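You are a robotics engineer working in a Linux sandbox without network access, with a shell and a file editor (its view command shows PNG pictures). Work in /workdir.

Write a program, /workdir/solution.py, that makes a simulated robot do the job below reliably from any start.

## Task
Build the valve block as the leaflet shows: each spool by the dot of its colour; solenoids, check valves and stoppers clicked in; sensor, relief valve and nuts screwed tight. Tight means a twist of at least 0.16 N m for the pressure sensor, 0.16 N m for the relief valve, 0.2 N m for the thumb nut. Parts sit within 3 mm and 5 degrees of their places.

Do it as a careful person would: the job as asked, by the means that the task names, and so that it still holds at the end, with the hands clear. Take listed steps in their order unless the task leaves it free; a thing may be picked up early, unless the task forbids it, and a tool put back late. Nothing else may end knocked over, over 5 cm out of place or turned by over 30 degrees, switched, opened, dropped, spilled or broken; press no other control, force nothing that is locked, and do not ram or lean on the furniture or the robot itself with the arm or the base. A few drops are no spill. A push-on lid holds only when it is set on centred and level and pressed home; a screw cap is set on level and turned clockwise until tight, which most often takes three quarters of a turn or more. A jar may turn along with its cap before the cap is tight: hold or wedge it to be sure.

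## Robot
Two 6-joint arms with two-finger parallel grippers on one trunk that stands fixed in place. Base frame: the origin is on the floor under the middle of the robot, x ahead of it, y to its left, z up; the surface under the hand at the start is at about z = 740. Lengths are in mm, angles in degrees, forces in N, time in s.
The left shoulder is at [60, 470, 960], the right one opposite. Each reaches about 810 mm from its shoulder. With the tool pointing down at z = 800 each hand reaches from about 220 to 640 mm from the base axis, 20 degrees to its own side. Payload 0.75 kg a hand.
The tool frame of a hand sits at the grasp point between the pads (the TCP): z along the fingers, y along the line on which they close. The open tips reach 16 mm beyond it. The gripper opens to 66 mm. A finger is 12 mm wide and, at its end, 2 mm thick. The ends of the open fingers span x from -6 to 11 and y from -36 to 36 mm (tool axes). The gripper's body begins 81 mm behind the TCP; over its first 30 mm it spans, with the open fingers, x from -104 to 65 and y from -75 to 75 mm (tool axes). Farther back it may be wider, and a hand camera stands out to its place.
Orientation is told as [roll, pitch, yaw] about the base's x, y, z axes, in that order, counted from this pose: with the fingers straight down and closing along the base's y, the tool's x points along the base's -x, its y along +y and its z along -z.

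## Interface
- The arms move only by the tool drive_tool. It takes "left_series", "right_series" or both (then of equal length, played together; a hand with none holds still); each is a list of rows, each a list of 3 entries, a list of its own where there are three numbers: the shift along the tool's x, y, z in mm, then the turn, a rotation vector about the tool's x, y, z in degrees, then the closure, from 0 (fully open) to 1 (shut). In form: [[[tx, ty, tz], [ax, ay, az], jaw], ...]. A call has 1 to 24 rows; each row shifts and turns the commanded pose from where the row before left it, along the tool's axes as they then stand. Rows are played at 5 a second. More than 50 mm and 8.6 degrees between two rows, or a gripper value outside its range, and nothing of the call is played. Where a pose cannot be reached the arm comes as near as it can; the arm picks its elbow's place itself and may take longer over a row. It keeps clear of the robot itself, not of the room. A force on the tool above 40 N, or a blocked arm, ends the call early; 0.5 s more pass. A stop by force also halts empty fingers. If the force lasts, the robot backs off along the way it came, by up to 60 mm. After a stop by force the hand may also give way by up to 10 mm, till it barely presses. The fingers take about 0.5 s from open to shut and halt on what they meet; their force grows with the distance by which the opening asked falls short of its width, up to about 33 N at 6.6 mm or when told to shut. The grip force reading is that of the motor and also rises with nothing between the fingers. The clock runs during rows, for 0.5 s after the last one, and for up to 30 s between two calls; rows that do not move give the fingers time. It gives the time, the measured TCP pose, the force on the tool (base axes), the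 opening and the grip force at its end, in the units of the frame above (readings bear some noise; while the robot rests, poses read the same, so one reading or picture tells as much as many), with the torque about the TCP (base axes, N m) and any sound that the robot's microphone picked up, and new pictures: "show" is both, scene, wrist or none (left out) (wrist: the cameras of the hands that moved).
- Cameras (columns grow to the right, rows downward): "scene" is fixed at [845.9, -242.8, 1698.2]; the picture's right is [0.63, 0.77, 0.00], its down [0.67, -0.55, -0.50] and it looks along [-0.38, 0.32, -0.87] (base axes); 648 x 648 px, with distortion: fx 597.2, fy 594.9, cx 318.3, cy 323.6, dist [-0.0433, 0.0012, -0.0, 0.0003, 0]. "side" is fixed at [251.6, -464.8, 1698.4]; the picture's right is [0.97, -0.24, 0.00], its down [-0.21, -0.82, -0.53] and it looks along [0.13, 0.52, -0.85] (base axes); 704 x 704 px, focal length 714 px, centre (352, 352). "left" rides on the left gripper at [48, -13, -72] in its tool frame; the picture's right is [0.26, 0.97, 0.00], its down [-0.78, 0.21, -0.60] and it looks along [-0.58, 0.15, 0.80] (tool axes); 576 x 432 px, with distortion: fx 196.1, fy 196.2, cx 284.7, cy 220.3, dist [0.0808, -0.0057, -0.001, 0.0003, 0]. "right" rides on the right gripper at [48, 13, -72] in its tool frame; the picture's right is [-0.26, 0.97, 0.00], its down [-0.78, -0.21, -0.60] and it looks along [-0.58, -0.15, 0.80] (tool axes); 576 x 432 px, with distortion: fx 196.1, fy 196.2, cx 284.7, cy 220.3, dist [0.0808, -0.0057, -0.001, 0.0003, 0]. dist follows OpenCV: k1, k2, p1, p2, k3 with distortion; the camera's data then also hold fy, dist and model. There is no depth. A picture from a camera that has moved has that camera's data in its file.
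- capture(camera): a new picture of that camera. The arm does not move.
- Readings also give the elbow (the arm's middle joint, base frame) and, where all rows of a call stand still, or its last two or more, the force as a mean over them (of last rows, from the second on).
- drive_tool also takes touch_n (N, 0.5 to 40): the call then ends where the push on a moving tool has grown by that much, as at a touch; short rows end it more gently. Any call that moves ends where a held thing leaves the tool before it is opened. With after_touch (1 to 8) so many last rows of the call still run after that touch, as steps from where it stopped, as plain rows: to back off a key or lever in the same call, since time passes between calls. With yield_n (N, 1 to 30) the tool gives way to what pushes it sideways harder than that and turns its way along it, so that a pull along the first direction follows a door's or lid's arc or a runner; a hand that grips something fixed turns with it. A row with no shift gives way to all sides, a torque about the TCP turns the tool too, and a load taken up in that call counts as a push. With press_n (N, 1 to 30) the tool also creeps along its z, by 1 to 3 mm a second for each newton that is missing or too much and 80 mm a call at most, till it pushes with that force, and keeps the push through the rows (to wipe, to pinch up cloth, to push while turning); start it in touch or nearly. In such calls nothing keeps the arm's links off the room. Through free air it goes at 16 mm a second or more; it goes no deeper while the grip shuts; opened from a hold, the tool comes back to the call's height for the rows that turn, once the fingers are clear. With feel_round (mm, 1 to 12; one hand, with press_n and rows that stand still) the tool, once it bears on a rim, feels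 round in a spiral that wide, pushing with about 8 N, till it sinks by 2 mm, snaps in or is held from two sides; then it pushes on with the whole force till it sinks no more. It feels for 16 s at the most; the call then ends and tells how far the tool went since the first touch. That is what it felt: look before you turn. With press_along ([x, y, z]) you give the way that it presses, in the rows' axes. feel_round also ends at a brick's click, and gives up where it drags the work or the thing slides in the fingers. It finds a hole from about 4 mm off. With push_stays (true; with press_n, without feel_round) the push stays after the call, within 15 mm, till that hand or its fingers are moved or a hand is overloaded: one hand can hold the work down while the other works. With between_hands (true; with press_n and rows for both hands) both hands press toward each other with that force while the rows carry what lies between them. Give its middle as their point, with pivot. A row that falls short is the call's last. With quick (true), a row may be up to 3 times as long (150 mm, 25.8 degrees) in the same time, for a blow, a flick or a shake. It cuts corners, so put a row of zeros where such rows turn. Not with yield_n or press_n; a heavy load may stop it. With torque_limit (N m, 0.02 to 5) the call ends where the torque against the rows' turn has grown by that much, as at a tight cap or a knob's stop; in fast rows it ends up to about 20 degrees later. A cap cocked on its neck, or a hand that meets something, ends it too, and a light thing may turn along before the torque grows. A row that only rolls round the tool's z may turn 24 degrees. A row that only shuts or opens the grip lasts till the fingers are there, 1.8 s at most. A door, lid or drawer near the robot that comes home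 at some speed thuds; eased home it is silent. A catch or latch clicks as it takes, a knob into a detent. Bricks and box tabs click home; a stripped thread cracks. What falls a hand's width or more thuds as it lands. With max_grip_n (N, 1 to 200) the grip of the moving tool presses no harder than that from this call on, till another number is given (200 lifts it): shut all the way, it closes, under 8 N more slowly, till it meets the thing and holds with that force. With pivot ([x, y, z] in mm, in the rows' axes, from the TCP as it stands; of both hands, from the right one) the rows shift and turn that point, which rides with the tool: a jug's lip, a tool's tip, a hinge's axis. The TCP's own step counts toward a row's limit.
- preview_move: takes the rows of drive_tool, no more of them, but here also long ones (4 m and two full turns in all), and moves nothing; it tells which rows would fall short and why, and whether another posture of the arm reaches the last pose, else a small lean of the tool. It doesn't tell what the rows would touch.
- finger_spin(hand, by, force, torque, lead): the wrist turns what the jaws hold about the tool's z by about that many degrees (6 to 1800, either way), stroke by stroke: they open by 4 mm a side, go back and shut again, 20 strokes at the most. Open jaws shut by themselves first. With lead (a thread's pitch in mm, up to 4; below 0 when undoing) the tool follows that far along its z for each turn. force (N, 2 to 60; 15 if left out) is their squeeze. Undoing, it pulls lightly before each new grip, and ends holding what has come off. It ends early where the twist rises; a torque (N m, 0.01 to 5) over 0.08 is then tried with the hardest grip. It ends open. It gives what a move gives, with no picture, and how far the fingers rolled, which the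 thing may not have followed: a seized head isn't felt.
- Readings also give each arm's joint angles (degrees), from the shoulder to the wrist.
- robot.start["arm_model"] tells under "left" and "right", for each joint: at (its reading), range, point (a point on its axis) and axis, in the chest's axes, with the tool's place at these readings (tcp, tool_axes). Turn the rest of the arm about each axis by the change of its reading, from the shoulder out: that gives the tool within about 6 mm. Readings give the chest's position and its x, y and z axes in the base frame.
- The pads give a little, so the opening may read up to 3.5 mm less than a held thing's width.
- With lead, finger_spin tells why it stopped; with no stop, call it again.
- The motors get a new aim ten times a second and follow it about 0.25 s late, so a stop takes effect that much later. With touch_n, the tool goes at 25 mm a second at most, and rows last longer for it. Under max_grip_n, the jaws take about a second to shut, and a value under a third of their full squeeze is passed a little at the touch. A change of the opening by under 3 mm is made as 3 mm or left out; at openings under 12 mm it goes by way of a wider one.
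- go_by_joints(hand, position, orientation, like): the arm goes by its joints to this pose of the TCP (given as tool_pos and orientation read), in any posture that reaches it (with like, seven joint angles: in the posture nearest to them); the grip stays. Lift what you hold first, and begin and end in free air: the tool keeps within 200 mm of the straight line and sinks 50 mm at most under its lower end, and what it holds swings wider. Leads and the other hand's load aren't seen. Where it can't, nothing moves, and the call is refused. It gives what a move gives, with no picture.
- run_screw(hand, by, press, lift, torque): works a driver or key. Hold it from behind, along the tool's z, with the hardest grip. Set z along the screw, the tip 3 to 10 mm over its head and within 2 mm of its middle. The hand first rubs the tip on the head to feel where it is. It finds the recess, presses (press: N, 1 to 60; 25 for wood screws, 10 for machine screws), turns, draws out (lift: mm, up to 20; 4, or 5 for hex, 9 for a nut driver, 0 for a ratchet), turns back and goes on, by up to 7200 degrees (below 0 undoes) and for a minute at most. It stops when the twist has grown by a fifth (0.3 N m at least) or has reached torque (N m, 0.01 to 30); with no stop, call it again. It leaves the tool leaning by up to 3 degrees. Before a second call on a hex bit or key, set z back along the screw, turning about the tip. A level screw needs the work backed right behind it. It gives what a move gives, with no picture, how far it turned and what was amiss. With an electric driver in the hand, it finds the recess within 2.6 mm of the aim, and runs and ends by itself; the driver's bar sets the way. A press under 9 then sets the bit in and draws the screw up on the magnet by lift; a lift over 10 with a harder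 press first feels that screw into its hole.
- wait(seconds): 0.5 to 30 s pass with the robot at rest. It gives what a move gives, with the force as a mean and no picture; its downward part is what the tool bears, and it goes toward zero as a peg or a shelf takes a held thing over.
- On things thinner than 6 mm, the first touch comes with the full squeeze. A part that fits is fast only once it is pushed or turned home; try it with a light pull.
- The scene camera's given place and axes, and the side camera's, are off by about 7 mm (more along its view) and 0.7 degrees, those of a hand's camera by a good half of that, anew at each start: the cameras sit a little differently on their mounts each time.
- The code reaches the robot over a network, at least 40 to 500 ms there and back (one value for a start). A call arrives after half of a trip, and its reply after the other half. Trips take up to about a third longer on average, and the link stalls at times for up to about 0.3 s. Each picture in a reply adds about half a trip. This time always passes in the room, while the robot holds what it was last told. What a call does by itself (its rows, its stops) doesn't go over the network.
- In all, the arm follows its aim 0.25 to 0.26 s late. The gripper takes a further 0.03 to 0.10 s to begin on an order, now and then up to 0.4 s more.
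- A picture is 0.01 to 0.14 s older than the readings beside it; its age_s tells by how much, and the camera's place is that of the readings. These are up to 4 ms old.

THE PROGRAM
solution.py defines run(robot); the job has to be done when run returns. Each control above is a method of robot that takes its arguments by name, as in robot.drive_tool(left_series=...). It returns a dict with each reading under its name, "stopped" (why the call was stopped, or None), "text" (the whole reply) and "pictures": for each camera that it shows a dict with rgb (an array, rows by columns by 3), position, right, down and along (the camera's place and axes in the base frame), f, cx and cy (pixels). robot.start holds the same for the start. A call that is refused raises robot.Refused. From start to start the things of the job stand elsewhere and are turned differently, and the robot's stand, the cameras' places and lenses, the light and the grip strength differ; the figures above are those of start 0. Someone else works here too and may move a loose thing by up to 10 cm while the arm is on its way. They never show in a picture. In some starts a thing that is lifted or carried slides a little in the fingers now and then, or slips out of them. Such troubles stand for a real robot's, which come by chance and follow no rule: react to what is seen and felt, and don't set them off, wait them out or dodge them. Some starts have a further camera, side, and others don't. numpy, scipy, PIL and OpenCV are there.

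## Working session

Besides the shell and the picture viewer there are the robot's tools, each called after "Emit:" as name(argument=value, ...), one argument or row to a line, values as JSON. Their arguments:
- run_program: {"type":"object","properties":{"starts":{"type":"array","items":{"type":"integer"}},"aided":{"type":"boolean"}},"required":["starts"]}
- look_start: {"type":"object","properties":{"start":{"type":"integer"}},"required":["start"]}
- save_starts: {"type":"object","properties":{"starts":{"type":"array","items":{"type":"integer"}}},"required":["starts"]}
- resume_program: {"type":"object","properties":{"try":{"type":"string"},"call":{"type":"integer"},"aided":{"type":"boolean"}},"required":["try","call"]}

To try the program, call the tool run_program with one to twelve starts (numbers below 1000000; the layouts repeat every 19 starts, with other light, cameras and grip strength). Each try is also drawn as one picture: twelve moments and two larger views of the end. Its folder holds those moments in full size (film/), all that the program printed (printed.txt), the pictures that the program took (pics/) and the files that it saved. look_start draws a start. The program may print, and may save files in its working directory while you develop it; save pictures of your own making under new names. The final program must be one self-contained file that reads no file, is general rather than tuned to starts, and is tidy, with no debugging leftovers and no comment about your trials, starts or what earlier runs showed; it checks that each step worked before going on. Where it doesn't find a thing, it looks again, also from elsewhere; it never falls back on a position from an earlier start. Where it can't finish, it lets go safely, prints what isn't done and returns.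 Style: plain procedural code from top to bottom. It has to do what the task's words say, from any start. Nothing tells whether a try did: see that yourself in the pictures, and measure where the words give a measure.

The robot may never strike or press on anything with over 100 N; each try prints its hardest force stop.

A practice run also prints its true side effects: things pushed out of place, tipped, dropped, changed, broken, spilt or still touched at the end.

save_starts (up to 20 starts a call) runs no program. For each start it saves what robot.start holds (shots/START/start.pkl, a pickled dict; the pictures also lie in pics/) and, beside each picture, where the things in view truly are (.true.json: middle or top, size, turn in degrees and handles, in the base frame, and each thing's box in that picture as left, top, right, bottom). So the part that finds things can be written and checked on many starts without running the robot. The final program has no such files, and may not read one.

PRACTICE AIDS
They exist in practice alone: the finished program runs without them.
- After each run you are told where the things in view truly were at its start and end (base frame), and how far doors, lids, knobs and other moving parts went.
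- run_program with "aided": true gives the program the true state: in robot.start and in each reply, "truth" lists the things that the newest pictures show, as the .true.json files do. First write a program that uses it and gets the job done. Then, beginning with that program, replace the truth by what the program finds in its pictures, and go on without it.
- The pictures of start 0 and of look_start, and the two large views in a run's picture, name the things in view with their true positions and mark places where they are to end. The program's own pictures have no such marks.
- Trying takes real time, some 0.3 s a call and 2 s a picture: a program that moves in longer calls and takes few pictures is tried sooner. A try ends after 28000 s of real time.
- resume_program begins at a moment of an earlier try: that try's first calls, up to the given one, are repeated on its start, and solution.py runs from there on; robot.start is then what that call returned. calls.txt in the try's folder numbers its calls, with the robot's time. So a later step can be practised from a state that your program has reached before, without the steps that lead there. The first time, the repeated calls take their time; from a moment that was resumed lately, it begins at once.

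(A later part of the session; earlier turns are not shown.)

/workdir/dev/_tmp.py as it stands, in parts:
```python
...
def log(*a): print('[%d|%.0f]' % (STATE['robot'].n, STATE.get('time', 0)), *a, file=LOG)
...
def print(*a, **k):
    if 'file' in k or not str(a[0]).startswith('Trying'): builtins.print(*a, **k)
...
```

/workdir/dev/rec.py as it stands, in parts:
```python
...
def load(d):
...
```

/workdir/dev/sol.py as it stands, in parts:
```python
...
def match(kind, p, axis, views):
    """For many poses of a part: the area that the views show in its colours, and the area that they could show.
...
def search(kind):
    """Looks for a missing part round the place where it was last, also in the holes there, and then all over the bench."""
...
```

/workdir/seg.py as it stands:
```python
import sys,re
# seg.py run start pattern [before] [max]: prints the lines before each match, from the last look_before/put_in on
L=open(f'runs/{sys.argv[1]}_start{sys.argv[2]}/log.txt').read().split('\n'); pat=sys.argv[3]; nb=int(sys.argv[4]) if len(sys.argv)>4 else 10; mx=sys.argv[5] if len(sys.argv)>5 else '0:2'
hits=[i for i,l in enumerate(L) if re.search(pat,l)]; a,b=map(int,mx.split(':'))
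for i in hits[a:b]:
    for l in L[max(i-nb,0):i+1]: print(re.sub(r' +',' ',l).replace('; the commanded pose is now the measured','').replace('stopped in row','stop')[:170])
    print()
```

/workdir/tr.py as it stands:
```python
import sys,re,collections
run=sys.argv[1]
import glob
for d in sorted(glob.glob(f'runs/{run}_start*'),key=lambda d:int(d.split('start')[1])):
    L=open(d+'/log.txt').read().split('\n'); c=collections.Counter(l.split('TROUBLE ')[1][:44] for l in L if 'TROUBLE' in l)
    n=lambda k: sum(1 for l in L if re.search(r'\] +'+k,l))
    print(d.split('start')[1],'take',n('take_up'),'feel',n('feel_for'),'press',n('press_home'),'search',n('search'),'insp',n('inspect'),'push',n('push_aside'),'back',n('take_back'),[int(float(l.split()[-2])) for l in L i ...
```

```bash
cd /workdir; python3 tr.py 025; python3 seg.py 025 30 'TROUBLE' 9 0:3; python3 seg.py 025 28 'passed its limit at' 6 0:1;  python3 seg.py 025 37 'passed its limit at' 6 0:1
```

```text
19 take 24 feel 0 press 2 search 1 insp 1 push 0 back 1 [2235, 2197, 1087, 1080] {'the stopper is not in its seat': 1}
20 take 21 feel 0 press 0 search 1 insp 0 push 0 back 0 [2220, 2205, 1087, 1080] {'the solenoid slipped in the fingers': 1}
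21 take 23 feel 0 press 0 search 2 insp 0 push 0 back 0 [2212, 2467, 1087, 1087] {}
22 take 25 feel 0 press 2 search 0 insp 0 push 0 back 0 [2872, 2182, 1087, 1087] {'the stopper did not go in': 1}
26 take 22 feel 0 press 0 search 1 insp 8 push 2 back 0 [2197, 2235, 1072, 1102] {"the solenoid can't be got at": 4, 'the check valve slipped in the fingers': 1}
28 take 26 feel 1 press 2 search 3 insp 1 push 0 back 0 [2175, 2190, 1080, 1087] {'the red spool did not go in': 1, 'the arm was stopped on its way: stopped in r': 3}
29 take 27 feel 1 press 2 search 1 insp 0 push 0 back 0 [2190, 2197, 1087, 1087] {'the arm was stopped on its way: stopped in r': 1}
30 take 11 feel 0 press 2 search 9 insp 21 push 0 back 1 [] {'the arm was stopped on its way: stopped in r': 3, 'the solenoid is not in its seat': 1, "the solenoid can't be got at": 20}
33 take 20 feel 0 press 2 search 0 insp 0 push 0 back 0 [2332, 2182, 1095, 1080] {}
34 take 23 feel 1 press 0 search 0 insp 0 push 0 back 0 [2205, 2190, 1080, 1087] {'the check valve did not go in': 1}
36 take 33 feel 0 press 1 search 3 insp 2 push 0 back 1 [2190, 2212, 1072, 1080] {'the fingers did not get down beside the chec': 2, 'the fingers missed the nut': 1, 'the arm was stopped on its way: stopped in r': 3, 'the check valve is not in its seat': 1}
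37 take 22 feel 0 press 2 search 1 insp 0 push 0 back 0 [2287, 2205, 1087, 1080] {'the arm was stopped on its way: stopped in r': 1}
[95|381] take_up <left blue spool 464,457,768 b-15 cost 0/0 -> seat 466,29,784>
[96|389] . l 6 20.9,362.3,14.7 m 0.6,0.6,-0.6 F 0,-0,2 T-0.04 w32.0 
[97|390] . l 5 19.7,363.7,-2.9 m -0.6,2.0,-1.2 F 1,0,1 T-0.01 w32.0 
[98|392] . l 3 19.5,363.1,-3.0 m -0.8,1.5,-1.4 F 1,0,2 T-0.03 w10.5 
[99|394] . l 6 19.9,362.1,41.2 m 0.4,-1.1,-0.8 F 1,0,-2 T0.03 w10.5 e 0.3,-0.2,1.2 t2 y-90
[99|394] put_in left <blue spool 466,29,784 t0 y0> 0.8,0.6,0.0
[100|396] . l 13 79.1,71.7,81.4 m 57.8,138.2,5.1 F -0,0,1 T-0.01 w0.0 stop 8 (left hand): the held thing left the tool; the commanded pose is now the PIC nt
[101|397] . l 0 78.9,71.8,81.4 m 57.6,138.3,5.0 F -1,0,-0 T-0.01 w0.0 nt
[102|399] . l 6 76.9,72.6,109.9 m -2.0,0.9,-1.5 F -0,-0,-3 T-0.02 w0.0 nt
[102|399] TROUBLE the arm was stopped on its way: stop 8 (left hand): the held thing left the tool one

[164|554] . l 5 42.8,484.2,-36.3 m 2.3,0.3,1.6 F -0,1,0 T-0.02 w46.6 
[165|555] . l 1 42.9,485.3,-37.0 m 2.5,1.2,2.4 F 1,-0,1 T0.05 w46.6 
[166|556] . l 1 42.2,484.6,-38.6 m 2.0,0.5,1.7 F 0,-0,1 T0.01 w46.6 
[167|557] . l 3 42.6,484.7,-39.1 m 2.4,0.6,1.3 F 2,-0,5 T-0.01 w26.9 
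[168|559] . l 6 41.3,483.2,2.0 m -1.3,-1.4,-4.0 F -1,-0,-2 T0.00 w26.9 e 0.4,0.5,-1.4 t90 y-102
[168|559] put_in left <solenoid 467,161,820 t0 y0> 1.0,-0.1,-0.0
[169|561] . l 21 54.3,410.0,14.6 m 31.2,342.6,-67.4 F 1,0,-0 T-0.02 w0.0 stop 4 (left hand): the held thing left the tool; the commanded pose is now the PIC nt
[170|562] . l 0 53.1,410.0,15.2 m 30.0,342.6,-66.8 F -3,1,0 T0.00 w0.0 nt
[171|564] . l 6 55.2,416.7,42.8 m -1.6,0.8,-1.5 F -1,0,-2 T0.02 w0.0 nt
[171|564] TROUBLE the arm was stopped on its way: stop 4 (left hand): the held thing left the tool one

[239|697] . l 2 20.2,23.0,99.2 m 10.7,-8.8,44.5 F -0,0,-2 T0.07 w0.0 nt
[240|699] . l 7 27.1,21.1,202.2 m 6.9,-1.9,58.0 F 1,-1,-1 T-0.04 w0.0 
[240|699] take_back <solenoid 467,117,820 t0 y0>
[240|699] inspect <solenoid 467,117,820 t0 y0 sh0.60>
[241|702] . l 7 3.2,8.0,151.5 m 8.5,-8.5,54.0 F 2,-2,-1 T-0.01 w66.0 PIC 
[242|706] . l 15 -1.3,-12.8,145.7 m 11.4,-8.2,56.2 F -2,5,-0 T-0.03 w66.0 PIC 
[243|709] . l 15 51.8,44.7,152.3 m 14.9,-4.8,56.2 F -4,3,-0 T-0.03 w66.0 PIC 
[243|709] review [3] <solenoid 467,117,820 t0 y0 sh0.60>
[243|709] measure <solenoid 452,122,816 t0 y0 sh-1.00 sn0.51> 2 nt
[243|709] TROUBLE the solenoid is not in its seat

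[592|1613] . r 6 -29.3,52.2,42.8 m 0.6,0.8,2.7 F 0,2,1 T0.04 w15.5 e -0.7,-0.8,0.3 t0 y-165
[593|1615] . r 7 -29.9,50.3,37.4 m 0.1,-1.1,-2.7 F -0,-1,0 T0.04 w15.5 e -0.0,-0.8,0.7 t0 y-165
[594|1618] . r 7 -29.8,50.8,38.7 m 0.2,-0.7,-1.4 F 0,-0,-0 T0.01 w15.5 e -0.2,-0.3,0.4 t0 y-165
[595|1619] . r 4 -29.5,51.8,29.5 m 0.4,0.3,0.4 F 1,1,0 T-0.02 w15.5 e -0.5,-0.4,0.6 t0 y-165
[595|1619] = find_hole 463.4,101.2,832.0 
[596|1621] . r 4 -29.1,52.2,19.9 m 0.8,0.8,4.4 F -4,-7,16 T-0.04 w15.5 e -0.9,-0.9,0.2 t0 y-165
[597|1623] . r 3 -29.1,51.9,16.5 m 0.8,0.5,0.7 F -3,-3,3 T-0.04 w15.5 stop 3 (right hand): the force on the tool passed its limit at 40 N (the reading snap e -0.9,-0.6,0.

[517|1276] . r 7 -30.4,50.7,44.2 m -0.2,0.4,3.5 F 0,1,1 T0.02 w15.6 e 0.2,-0.5,-0.6 t3 y27
[518|1278] . r 5 -31.3,51.3,33.4 m -1.0,1.0,3.8 F -0,1,2 T0.00 w15.6 e 0.1,-0.2,0.2 t3 y28
[519|1279] . r 3 -29.8,50.7,29.6 m 0.4,0.3,-0.1 F 0,0,6 T0.01 w15.6 e -0.5,0.5,0.1 t3 y28
[519|1279] = find_hole 415.4,151.1,832.5 
[520|1281] . r 4 -29.4,51.2,23.3 m 0.9,0.8,7.6 F -2,-6,16 T0.03 w15.6 e -0.9,-0.1,0.3 t4 y27
[521|1282] . r 3 -29.8,51.1,23.2 m 0.4,0.7,3.7 F 2,2,20 T0.01 w15.6 e -0.5,-1.0,0.4 t3 y27
[522|1284] . r 5 -30.6,50.2,18.1 m -0.4,-0.3,-1.3 F -1,-0,-1 T0.03 w15.6 stop 5 (right hand): the force on the tool passed its limit at 40 N (the reading e 0.4,0.1,0.6 t0
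```

```bash
cd /workdir && grep -E "^\[(2(2[0-9]|3[0-9]|4[0-9]))\|" runs/025_start30/log.txt | sed -E 's/ +/ /g; s/; the commanded pose is now the.*//' | cut -c1-160 | head -60
```

```text
[220|667] . l 6 38.4,12.1,143.3 m 13.4,-7.0,59.3 F 0,-1,2 T-0.03 w0.0 
[221|669] . l 7 34.4,9.7,132.8 m 9.4,-9.3,48.8 F 0,-1,1 T-0.01 w0.0 
[222|671] . l 7 34.0,10.1,121.6 m 9.0,-8.9,37.6 F 1,0,0 T-0.01 w0.0 
[223|674] . l 8 32.7,11.3,128.5 m 7.7,-7.7,30.9 F -0,-1,0 T0.03 w0.0 
[224|675] . l 4 27.8,15.6,133.5 m 2.9,-3.5,9.9 F -1,0,1 T0.01 w0.0 
[225|676] . l 3 25.8,17.4,135.8 m 0.8,-1.7,6.8 F -2,2,-0 T-0.01 w0.0 
[226|678] . l 3 23.6,19.3,124.8 m -1.3,0.2,-6.2 F -1,1,0 T-0.02 w0.0 
[227|679] . l 3 21.6,21.2,92.7 m -3.3,2.2,-27.1 F 0,-1,1 T0.01 w0.0 nt
[228|680] . l 2 30.2,13.1,139.2 m 8.6,-8.1,46.4 F 1,-1,-0 T0.03 w0.0 
[229|682] . l 7 34.3,12.2,241.0 m 3.9,-1.3,56.8 F -5,3,-2 T-0.05 w0.0 
[229|682] press_home <solenoid 467,117,820 t0 y0>
[230|683] . l 2 31.0,14.5,176.2 m 8.0,-6.6,59.8 F 3,-2,1 T0.04 w0.0 
[231|685] . l 6 34.7,12.8,141.5 m 11.8,-8.2,57.1 F 2,-1,0 T0.05 w0.0 
[232|687] . l 7 31.1,14.4,129.8 m 8.2,-6.6,45.4 F -0,-1,2 T0.01 w0.0 
[233|689] . l 7 29.2,14.9,120.2 m 6.3,-6.2,35.8 F -0,1,0 T0.02 w0.0 
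[234|691] . l 8 26.7,17.2,125.0 m 3.7,-3.9,28.8 F 0,-1,2 T-0.01 w0.0 
[235|693] . l 4 21.0,21.6,126.7 m -1.9,0.6,6.7 F 1,0,1 T-0.02 w0.0 
[236|694] . l 3 19.8,23.5,113.5 m -3.1,2.5,-8.2 F -0,-2,0 T-0.02 w0.0 
[237|695] . l 3 14.8,26.9,89.2 m -8.0,5.9,-19.3 F 1,-2,1 T0.02 w0.0 nt
[238|696] . l 3 9.5,31.8,54.7 m -13.4,10.7,-29.5 F 0,-1,1 T0.02 w0.0 nt
[239|697] . l 2 20.2,23.0,99.2 m 10.7,-8.8,44.5 F -0,0,-2 T0.07 w0.0 nt
[240|699] . l 7 27.1,21.1,202.2 m 6.9,-1.9,58.0 F 1,-1,-1 T-0.04 w0.0 
[240|699] take_back <solenoid 467,117,820 t0 y0>
[240|699] inspect <solenoid 467,117,820 t0 y0 sh0.60>
[241|702] . l 7 3.2,8.0,151.5 m 8.5,-8.5,54.0 F 2,-2,-1 T-0.01 w66.0 PIC 
[242|706] . l 15 -1.3,-12.8,145.7 m 11.4,-8.2,56.2 F -2,5,-0 T-0.03 w66.0 PIC 
[243|709] . l 15 51.8,44.7,152.3 m 14.9,-4.8,56.2 F -4,3,-0 T-0.03 w66.0 PIC 
[243|709] review [3] <solenoid 467,117,820 t0 y0 sh0.60>
[243|709] measure <solenoid 452,122,816 t0 y0 sh-1.00 sn0.51> 2 nt
[243|709] TROUBLE the solenoid is not in its seat
[243|709] search solenoid
[244|713] . l 12 -9.9,-43.5,165.7 m 8.8,-5.7,57.6 F 2,-2,0 T-0.01 w66.0 PIC 
[245|716] . l 11 22.5,40.2,157.8 m 8.9,-4.8,49.7 F -2,1,1 T0.02 w66.0 PIC 
[246|719] . l 10 -13.1,61.4,158.4 m 11.0,-6.7,50.3 F 3,-1,0 T0.04 w66.0 PIC 
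[247|722] . l 13 58.1,-11.4,167.9 m 9.9,-6.1,59.8 F -3,4,-1 T0.00 w66.0 PIC 
[248|726] . l 12 182.2,381.9,150.8 m 11.3,0.5,42.7 F -4,1,-1 T0.00 w66.0 PIC 
[249|728] . l 7 16.6,451.2,132.3 m 11.9,-5.6,24.2 F 3,-1,-1 T0.03 w66.0 PIC 
```

View /workdir/runs/025_start30/film.png

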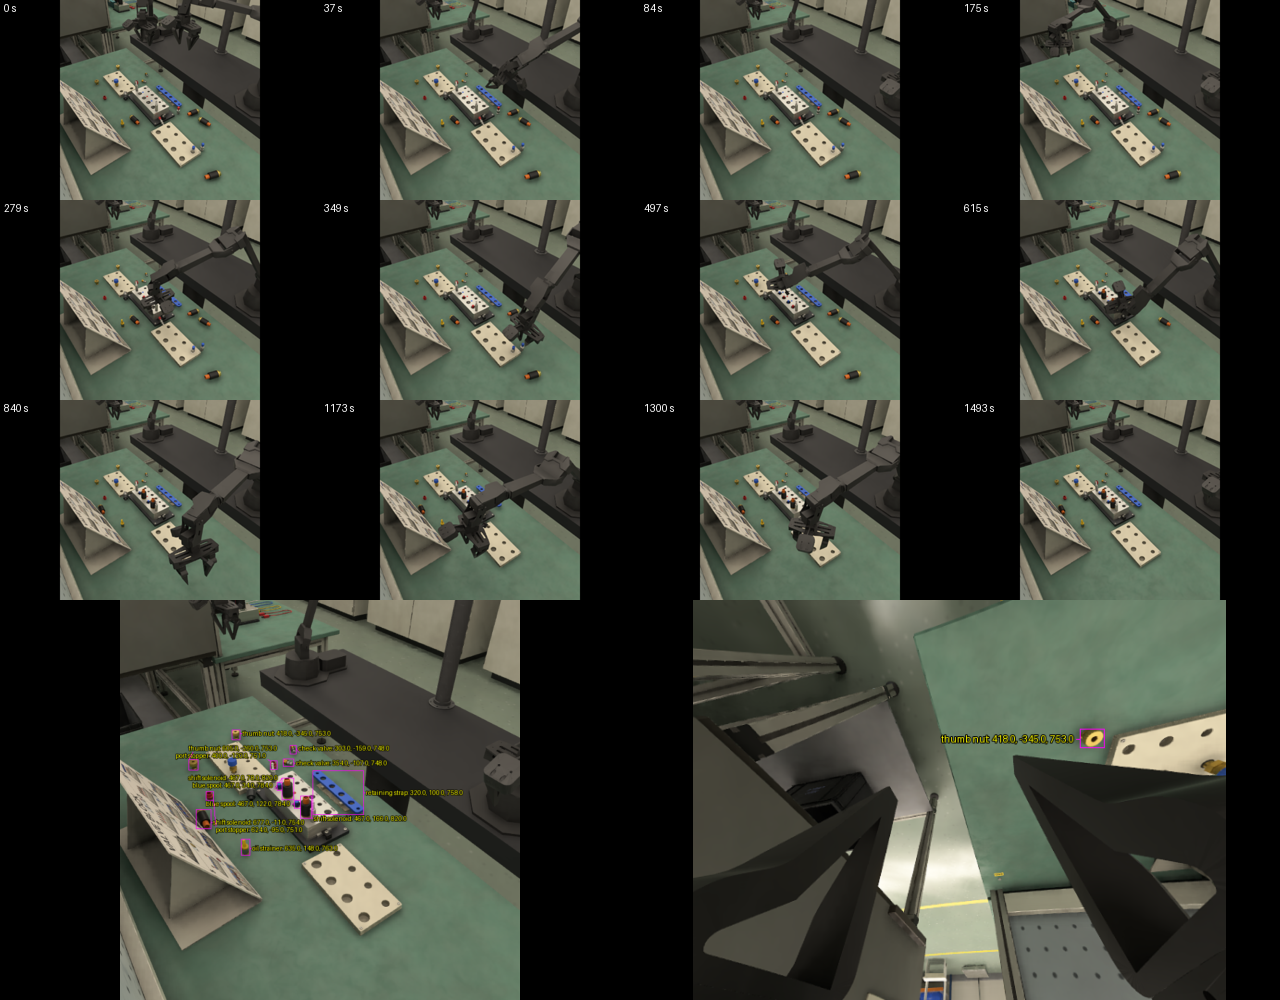

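```bash
cd /workdir && grep -E "^\[(20[6-9]|21[0-9])\|" runs/025_start30/log.txt | sed -E 's/ +/ /g; s/; the commanded pose is now the.*//' | cut -c1-170 | tail -32; python3 - <<'EOF'
import sys; sys.path.insert(0,'/workdir/dev')
from rec import load
for e in load('/workdir/runs/025_start30'):
    if 213<=e['n']<=217: print(e['n'],e['name'],str(e['kw'])[:300],'\n   ',[l for l in e['rep']['text'].split('\n') if not l.startswith(('left_','right_','chest'))], e['rep']['stopped'])
EOF
```

```text
[206|642] . l 6 24.1,27.3,53.6 m 1.8,-0.6,0.4 F 1,1,-0 T0.00 w26.9 e 0.2,2.6,-0.4 t1 y90
[207|644] . l 7 21.2,27.3,52.0 m -1.1,-0.7,-1.2 F 1,0,0 T0.00 w26.9 e 0.2,2.7,-0.8 t1 y90
[208|646] . l 7 21.8,28.1,54.5 m -0.5,0.1,1.3 F 0,-0,-1 T-0.02 w26.9 e -0.4,2.9,-0.3 t1 y90
[209|648] . l 5 22.7,27.4,44.7 m 0.1,-0.4,2.2 F 0,-1,0 T-0.01 w26.9 e -0.4,1.5,-0.5 t0 y90
[209|648] = find_hole 466.7,123.0,834.2 
[210|649] . l 5 22.2,26.7,35.7 m -0.2,-1.1,4.4 F -0,-1,2 T-0.03 w26.9 e 0.1,2.2,-0.5 t0 y90
[211|650] . l 3 22.0,26.7,31.2 m -0.4,-1.2,-0.1 F 2,-3,8 T-0.05 w26.9 e 0.3,2.3,-0.0 t2 y90
[212|652] . l 3 22.4,26.9,31.1 m 0.2,-1.1,4.9 F -5,3,19 T0.39 w26.9 e -0.1,2.1,0.1 t2 y90
[213|653] . l 3 22.4,27.0,31.1 m 0.1,-1.0,4.0 F -6,3,26 T0.65 w26.9 e -0.1,2.0,0.1 t2 y90
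[214|654] . l 3 22.6,27.1,31.1 m 0.3,-0.9,4.1 F -5,1,31 T0.41 w26.9 e -0.3,1.9,-0.9 t2 y90
[215|655] . l 3 22.6,27.1,31.1 m 0.3,-0.9,4.1 F -3,2,40 T0.16 w26.9 e -0.3,1.9,-0.9 t2 y90
[215|655] = lead_in True 
[216|657] . l 2 32.4,16.9,73.6 m 9.8,-10.2,42.4 F -1,1,-3 T-0.01 w26.9 e 0.5,2.2,-0.7 t4 y90
[217|659] . l 2 33.6,16.0,76.6 m 11.0,-11.1,45.4 F -0,-1,-1 T0.05 w35.7 nt
[218|661] . l 8 37.9,9.6,178.3 m 7.4,-6.4,56.8 F -1,0,-2 T-0.04 w35.7 PIC 
[218|661] press_home <solenoid 467,117,820 t0 y0>
[219|666] . l 18 35.2,14.2,174.0 m 10.3,-4.9,58.0 F -4,3,-2 T0.02 w0.0 
213 drive_tool {'left_series': [[[16.2, -2.9, -10.7], [0.64, 0.63, 0.86], 1.0], [[-18.6, 5.8, 11.1], [-1.15, -0.9, -1.17], 1.0], [[-10.6, 2.9, 4.9], [-0.35, -0.93, -0.65], 1.0]], 'show': 'none'} 
    ['time: 653.0', "left joints allow a turn about the tool's z of: [230.0, -110.0]"] None
214 drive_tool {'left_series': [[[25.5, -6.5, -15.2], [1.29, 1.53, 1.57], 1.0], [[-21.9, 7.3, 12.5], [-1.38, -1.2, -1.41], 1.0], [[-13.9, 4.3, 6.4], [-0.57, -1.23, -0.88], 1.0]], 'show': 'none'} 
    ['time: 654.2', "left joints allow a turn about the tool's z of: [230.0, -110.0]"] None
215 drive_tool {'left_series': [[[32.7, -9.1, -19.0], [1.78, 2.19, 2.08], 1.0], [[-24.8, 8.6, 13.8], [-1.57, -1.46, -1.6], 1.0], [[-16.6, 5.5, 7.7], [-0.77, -1.47, -1.07], 1.0]], 'show': 'none'} 
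    ['time: 655.4', "left joints allow a turn about the tool's z of: [230.0, -110.0]"] None
216 drive_tool {'left_series': [[[26.8, -9.6, -13.4], [1.62, 2.18, 1.99], 1.0], [[27.1, -9.2, -13.1], [1.56, 2.17, 2.03], 1.0]], 'show': 'none'} 
    ['time: 656.9', "left joints allow a turn about the tool's z of: [230.0, -110.0]"] None
217 drive_tool {'left_series': [[[0.0, 0.0, 0.0], [0.0, 0.0, 0.0], 0.4621227908440807], [[0.0, 0.0, 0.0], [0.0, 0.0, 0.0], 0.4621227908440807]], 'show': 'none'} 
    ['time: 658.6', "left joints allow a turn about the tool's z of: [230.0, -110.0]"] None
```

```bash
cd /workdir && cat > sg.py <<'EOF'
import sys,re
# sg.py run start a b [pattern]: compact log lines of the calls a..b
for l in open(f'runs/{sys.argv[1]}_start{sys.argv[2]}/log.txt'):
    m=re.match(r'\[(\d+)\|\d+\]',l)
    if m and int(sys.argv[3])<=int(m.group(1))<=int(sys.argv[4]) and re.search(sys.argv[5] if len(sys.argv)>5 else '',l):
        print(m.group(1),re.sub(r'; the commanded pose is now.*?(?= e | nt|$)','',re.sub(r' +',' ',l[m.end():].strip())).replace('stopped in row','stop').replace('(left hand)','').replace('(right hand)','')[:140])
EOF
grep -n "TROUBLE" runs/025_start{19,22,26,28,34,36}/log.txt | sed -E 's/ +/ /g' | cut -c6-110; python3 sg.py 025 26 30 130 '^[^.]*(TROUBLE|push|make_room|set_aside|inspect|measure <solenoid 6)'
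```

```text
025_start19/log.txt:1002:[631|1622] TROUBLE the stopper is not in its seat
025_start22/log.txt:932:[604|1471] TROUBLE the stopper did not go in
025_start26/log.txt:381:[215|735] TROUBLE the solenoid can't be got at
025_start26/log.txt:393:[217|770] TROUBLE the solenoid can't be got at
025_start26/log.txt:413:[221|809] TROUBLE the solenoid can't be got at
025_start26/log.txt:434:[226|854] TROUBLE the solenoid can't be got at
025_start26/log.txt:950:[580|1670] TROUBLE the check valve slipped in the fingers
025_start28/log.txt:87:[51|306] TROUBLE the red spool did not go in
025_start28/log.txt:158:[90|411] TROUBLE the arm was stopped on its way: stopped in row 6 (left hand): th
025_start28/log.txt:422:[230|745] TROUBLE the arm was stopped on its way: stopped in row 6 (left hand): t
025_start28/log.txt:502:[269|840] TROUBLE the arm was stopped on its way: stopped in row 9 (left hand): t
025_start34/log.txt:751:[474|1262] TROUBLE the check valve did not go in
025_start36/log.txt:94:[48|315] TROUBLE the fingers did not get down beside the check valve
025_start36/log.txt:460:[253|781] TROUBLE the fingers missed the nut
025_start36/log.txt:793:[486|1278] TROUBLE the arm was stopped on its way: stopped in row 8 (right hand):
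025_start36/log.txt:956:[595|1542] TROUBLE the arm was stopped on its way: stopped in row 11 (right hand)
025_start36/log.txt:1018:[626|1609] TROUBLE the check valve is not in its seat
025_start36/log.txt:1100:[675|1718] TROUBLE the fingers did not get down beside the check valve
025_start36/log.txt:1208:[733|1836] TROUBLE the arm was stopped on its way: stopped in row 1 (right hand)
31 set_aside <solenoid 616,-9,754 t90 y-46 sh0.59>
31 make_room <solenoid 616,-9,754 t90 y-46 sh0.59>
31 inspect <solenoid 616,-9,754 t90 y-46 sh0.59>
34 measure <solenoid 617,-9,754 t90 y-48 sh0.60 sn1.20> 2 e -0.9,-0.3,0.0 t90 y-48
34 set_aside <solenoid 617,-9,754 t90 y-48 sh0.60>
34 make_room <solenoid 617,-9,754 t90 y-48 sh0.60>
34 look_before <right relief valve 577,-297,773 b-7 cost 0/18 -> push 0,65,0>
37 push_aside <right relief valve 577,-298,770 b-7 cost 0/18 -> push 0,65,0>
37 take_up <right relief valve 577,-298,770 b-7 cost 0/18 -> push 0,65,0>
52 inspect <solenoid 617,56,754 t90 y-48 sh0.60>
55 measure <solenoid 623,43,757 t109 y-45 sh-0.90 sn0.98> 2 e 19.9,-27.6,-3.0 t91 y43
55 measure <solenoid 643,14,754 t91 y-47 sh0.49 sn1.11> 2 e -1.0,1.0,-0.4 t91 y43
55 set_aside <solenoid 643,14,754 t91 y-47 sh0.49>
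55 make_room <solenoid 643,14,754 t91 y-47 sh0.49>
55 inspect <solenoid 643,14,754 t91 y-47 sh0.49>
57 measure <solenoid 643,14,754 t90 y-48 sh0.62 sn1.17> 2 e -0.4,1.3,-0.2 t91 y43
57 set_aside <solenoid 643,14,754 t90 y-48 sh0.62>
57 make_room <solenoid 643,14,754 t90 y-48 sh0.62>
57 look_before <right relief valve 415,-601,769 b-15 cost 0/15 -> push 10,23,0>
61 push_aside <right relief valve 413,-599,769 b-15 cost 0/15 -> push 10,23,0>
61 take_up <right relief valve 413,-599,769 b-15 cost 0/15 -> push 10,23,0>
76 inspect <solenoid 652,37,754 t90 y-48 sh0.62>
79 measure <solenoid 653,23,754 t91 y-46 sh0.54 sn1.10> 2 e -1.7,1.0,-0.4 t90 y-138
```

```bash
cd /workdir && wc -l src/*.py && cat src/20_motion.py
```

```text
   118 src/00_head.py
   154 src/10_geometry.py
   145 src/15_world.py
   196 src/20_motion.py
   254 src/30_fixtures.py
   136 src/35_bench.py
   417 src/40_parts.py
   278 src/50_plan.py
   336 src/55_looking.py
   353 src/60_handling.py
   154 src/70_main.py
  2541 total
# ---------------------------------------------------------------- moving

LIFTS = np.array([0, 1.5, 3, 4.5, 6, 8, 10, 13, 16, 20, 25, 30, 36])


class Trouble(Exception):
    """A step did not go as planned."""


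def take_readings(reply):
    for hand, arm in ARM.items():
        if hand + "_joint angles" not in reply:
            continue
        read = np.delete(np.array(reply[hand + "_joint angles"], float), 2)
        roll, pitch, yaw = reply[hand + "_orientation"]
        axes = about(2, yaw) @ about(1, pitch) @ about(0, roll) @ TOOL_DOWN
        solved = posture(hand, np.array(reply[hand + "_tool_pos"], float), axes)
        arm["read"] = (read + solved) / 2 if np.abs(solved - read).max() < 0.4 else read
        arm["width"] = float(reply[hand + "_width"])
        arm["force"] = np.array(reply[hand + "_wrist_force"], float)
        arm["torque"] = np.array(reply[hand + "_wrist_torque"], float)
    STATE["time"] = reply.get("time", STATE.get("time", 0.0))
    if any(word in str(reply.get("heard")) for word in ("snap", "click")):
        STATE["click"] = STATE["time"]
    return reply


def call(control, **arguments):
    try:
        return take_readings(getattr(STATE["robot"], control)(**arguments))
    except STATE["robot"].Refused as refusal:
        raise Trouble("the robot refused a call: %s" % refusal)


def joints_now(hand):
    return ARM[hand]["read"] + ARM[hand]["error"][:6]


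def pose_now(hand):
    return tool_pose(hand, joints_now(hand))


def closure(opening):
    return float(np.clip(1 - opening / FULL_OPENING, 0, 1))


def still_rows(hand, count):
    return [[[0.0, 0.0, 0.0], [0.0, 0.0, 0.0], ARM[hand]["jaw"]]] * count


def rows_through(hand, orders, pace):
    """Rows that lead the commanded pose through joint orders. They are rounded as the robot rounds them."""
    rows, last = [], ARM[hand]["order"]
    p, axes = tool_pose(hand, last)
    for order in orders:
        share = np.linspace(0, 1, 25)
        places, frames_on_way = tool_pose(hand, last + share[:, None] * (order - last))
        steps = np.maximum(np.linalg.norm(np.diff(places, axis=0), axis=1) / 46,
                           np.linalg.norm(turn_vector(back(frames_on_way[:-1]) @ frames_on_way[1:]), axis=1) / 7.9) / pace
        gone = np.append(0, np.cumsum(steps + 1e-9))
        share = np.interp(np.linspace(0, gone[-1], int(gone[-1]) + 2)[1:], gone, share)
        for place, frame in zip(*tool_pose(hand, last + share[:, None] * (order - last))):
            shift, twist = (axes.T @ (place - p)).round(1), turn_vector(axes.T @ frame).round(2)
            rows.append([shift.tolist(), twist.tolist(), ARM[hand]["jaw"]])
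            p, axes = p + axes @ shift, axes @ turn(twist)
        last = order
    exact = posture(hand, p, axes)
    ARM[hand]["order"] = exact if np.abs(exact - last).max() < 0.5 else last.copy()
    return rows


def play(hand, orders, rest=0, show="none", pause=0, **options):
    """Drives through joint orders, with some rows at rest before and after them. Ends at the first stop."""
    rows = still_rows(hand, pause) + rows_through(hand, orders, 3 if options.get("quick") else 1) + still_rows(hand, rest)
    for first in range(0, len(rows), 24):
        last = first + 24 >= len(rows)
        reply = call("drive_tool", **{hand + "_series": rows[first:first + 24]}, show=show if last else "none", **options)
        if reply["stopped"] or "short by" in reply["text"]:
            set_order(hand)
            return {**reply, "stopped": reply["stopped"] or "out of reach"}
    return reply


def set_order(hand):
    """Orders the arm outright to where it is, so that the commanded pose is known again."""
    order = ARM[hand]["read"] - sag(hand, joints_now(hand))
    for order in (order, np.clip(order, JOINT_LOW + 1, JOINT_HIGH - 1), ARM[hand]["read"]):
        p, axes = tool_pose(hand, order)
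        p, angles = p.round(1), Rotation.from_matrix(axes @ TOOL_DOWN).as_euler("xyz", degrees=True).round(1)
        exact = posture(hand, p, Rotation.from_euler("xyz", angles, degrees=True).as_matrix() @ TOOL_DOWN)
        try:
            call("go_by_joints", hand=hand, position=p.tolist(), orientation=angles.tolist(), like=np.insert(order, 2, 0).tolist())
        except Trouble:
            continue
        ARM[hand]["order"] = exact if np.abs(exact - order).max() < 1 else order
        break
    ARM[hand].update(aim=joints_now(hand), way=np.zeros(6))


def set_opening(hand, opening, rows=2, **options):
    ARM[hand]["jaw"] = closure(opening)
    return play(hand, [], rows, **options)


def levers(hand, q):
    """Metres by which the elbow, the wrist and the hand's end (over the wrist) sink for a turn of each joint by one radian."""
    elbow, wrist, p, _ = (a[..., 2] for a in arm_points(hand, q + np.vstack([np.zeros(6), np.eye(6) * 0.01])))
    heights = np.stack([elbow, wrist, p - wrist], 1)
    return (heights[0] - heights[1:]) / np.radians(0.01) / 1000


def sag(hand, q, push=0.0):
    """How far the joints stand from their orders under the arm's weight, while the fingertips push down with so many newtons."""
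    lever = levers(hand, q)
    return (SAG * lever).sum(1) - COMPLIANCE * push * (lever @ [0, 1, 1.045])


def steer(hand, path, rest=0, push=0.0, **options):
    """Follows postures. Each joint's order makes up for its sag and runs ahead by what friction holds it back."""
    arm, orders = ARM[hand], []
    arm["way"] = arm["way"] * (np.abs(np.array(path) - arm["aim"]).max(0) > 0.06)
    for q, force in zip(path, np.broadcast_to(push, len(path))):
        moves = ((q - arm["aim"]) * arm["way"] > 0) | (np.abs(q - arm["aim"]) > 0.06)
        arm["way"] = np.where(moves, np.sign(q - arm["aim"]), arm["way"])
        arm["aim"] = np.where(moves, q, arm["aim"])
        friction = arm["friction"] + SAG_FRICTION * np.abs(sag(hand, q))
        orders.append(arm["aim"] - arm["error"][:6] - sag(hand, q, force) + arm["way"] * friction - arm["trim"])
    return play(hand, orders, rest, **options)


def relax(hand, **options):
    """Takes the strain off the arm where it stands."""
    ARM[hand].update(aim=joints_now(hand), way=np.zeros(6), trim=np.zeros(6))
    return steer(hand, [joints_now(hand)], **options)


def postures(hand, p, axes):
    path = posture(hand, p, axes)
    if np.isnan(path).any():
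        raise Trouble("the way leads out of reach")
    return path


def home_in(hand, p, axes, point, tolerance, above=UP):
    """Comes down to a tool pose with every joint under way, up to three times, till a point of the tool hits its place."""
    arm, heights = ARM[hand], np.array([16.0, 8.5, 3.5, 1.0, 0.0])
    path = postures(hand, p + above * heights[:, None], axes)
    way = np.where(path[-1] - path[-3] < -1e-3, -1.0, 1.0)
    path -= way * np.maximum([0.7, 0.7, 0.7, 1.2, 1.2, 1.2] - (path[-1] - path[0]) * way, 0) * heights[:, None] / heights[0]
    for attempt, gain in enumerate((0.9, 0.6, 0.0)):
        steer(hand, path[[2, 0, 0, 1, 2, 3, 4] if attempt else [0, 0, 1, 2, 3, 4]])
        now, off = pose_now(hand), np.clip(joints_now(hand) - arm["aim"], -0.8, 0.8)
        if attempt == 0:
            arm["friction"] = np.clip(arm["friction"] - 0.1 * off * way, FRICTION - 0.15, FRICTION + 0.2)
        if np.linalg.norm((now[0] + now[1] @ point - p - axes @ point) * [1, 1, 0.3]) < tolerance * (1 + 0.3 * attempt):
            break
        arm["trim"] = arm["trim"] + gain * off


def held_points(hand):
    held = ARM[hand]["held"]
    return np.zeros((0, 3)) if held is None else hull_points(held)[::4]


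def route(hand, goal, maps):
    """The corners of a way to a posture. The shoulder lifts the arm as far as it takes to pass over everything in the maps."""
    start = joints_now(hand)
    extra = np.vstack([finger_points(max(ARM[hand]["width"], FULL_OPENING * (1 - ARM[hand]["jaw"])))[:, ::3].reshape(-1, 3), held_points(hand)])
    line = np.linspace(start, goal, int(np.abs(goal - start).max() / 2.5) + 5)[:, None]
    q = np.maximum(line - np.outer(LIFTS, [0, 1, 0, 0, 0, 0]), np.minimum(line, JOINT_LOW + 3))
    places = tool_pose(hand, q)[0]
    from_ends = np.minimum(*(np.linalg.norm(places - end, axis=2) for end in places[[0, -1], 0]))
    drooping = q + np.minimum(from_ends / 35, 1.8)[..., None] * [0, 1, 0, 0, 0, 0]
    room = arm_clearance(hand, maps, drooping.reshape(-1, 6), extra).reshape(len(q), -1)
    levels = np.where(room < 0, -99, np.minimum(room - np.minimum(0.5 * from_ends, MARGINS[-1]), 0)).argmax(1)
    levels, corners = ndimage.maximum_filter1d(levels, 3), [0]
    for k in range(len(q) - 1):
        if k == corners[-1]:
            slopes = (LIFTS[levels[k + 1:]] - LIFTS[levels[k]]) / np.arange(1, len(q) - k)
            corners.append(len(q) - 1 - slopes[::-1].argmax())
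    return [q[k, levels[k]] for k in corners if levels[k]] + [goal]


def travel(hand, goal, maps, rest=0, show="none"):
    """Goes to a posture through free air."""
    ARM[hand]["trim"] = np.zeros(6)
    reply = steer(hand, route(hand, goal, maps), rest, show=show)
    if reply["stopped"] == "out of reach":
        reply = steer(hand, route(hand, goal, maps), rest, show=show)
    if reply["stopped"]:
        ARM[hand]["barred"] += [goal] * (ARM[hand]["held"] is None)
        withdraw(hand, 30)
        raise Trouble("the arm was stopped on its way: " + str(reply["stopped"]))
    return reply
```

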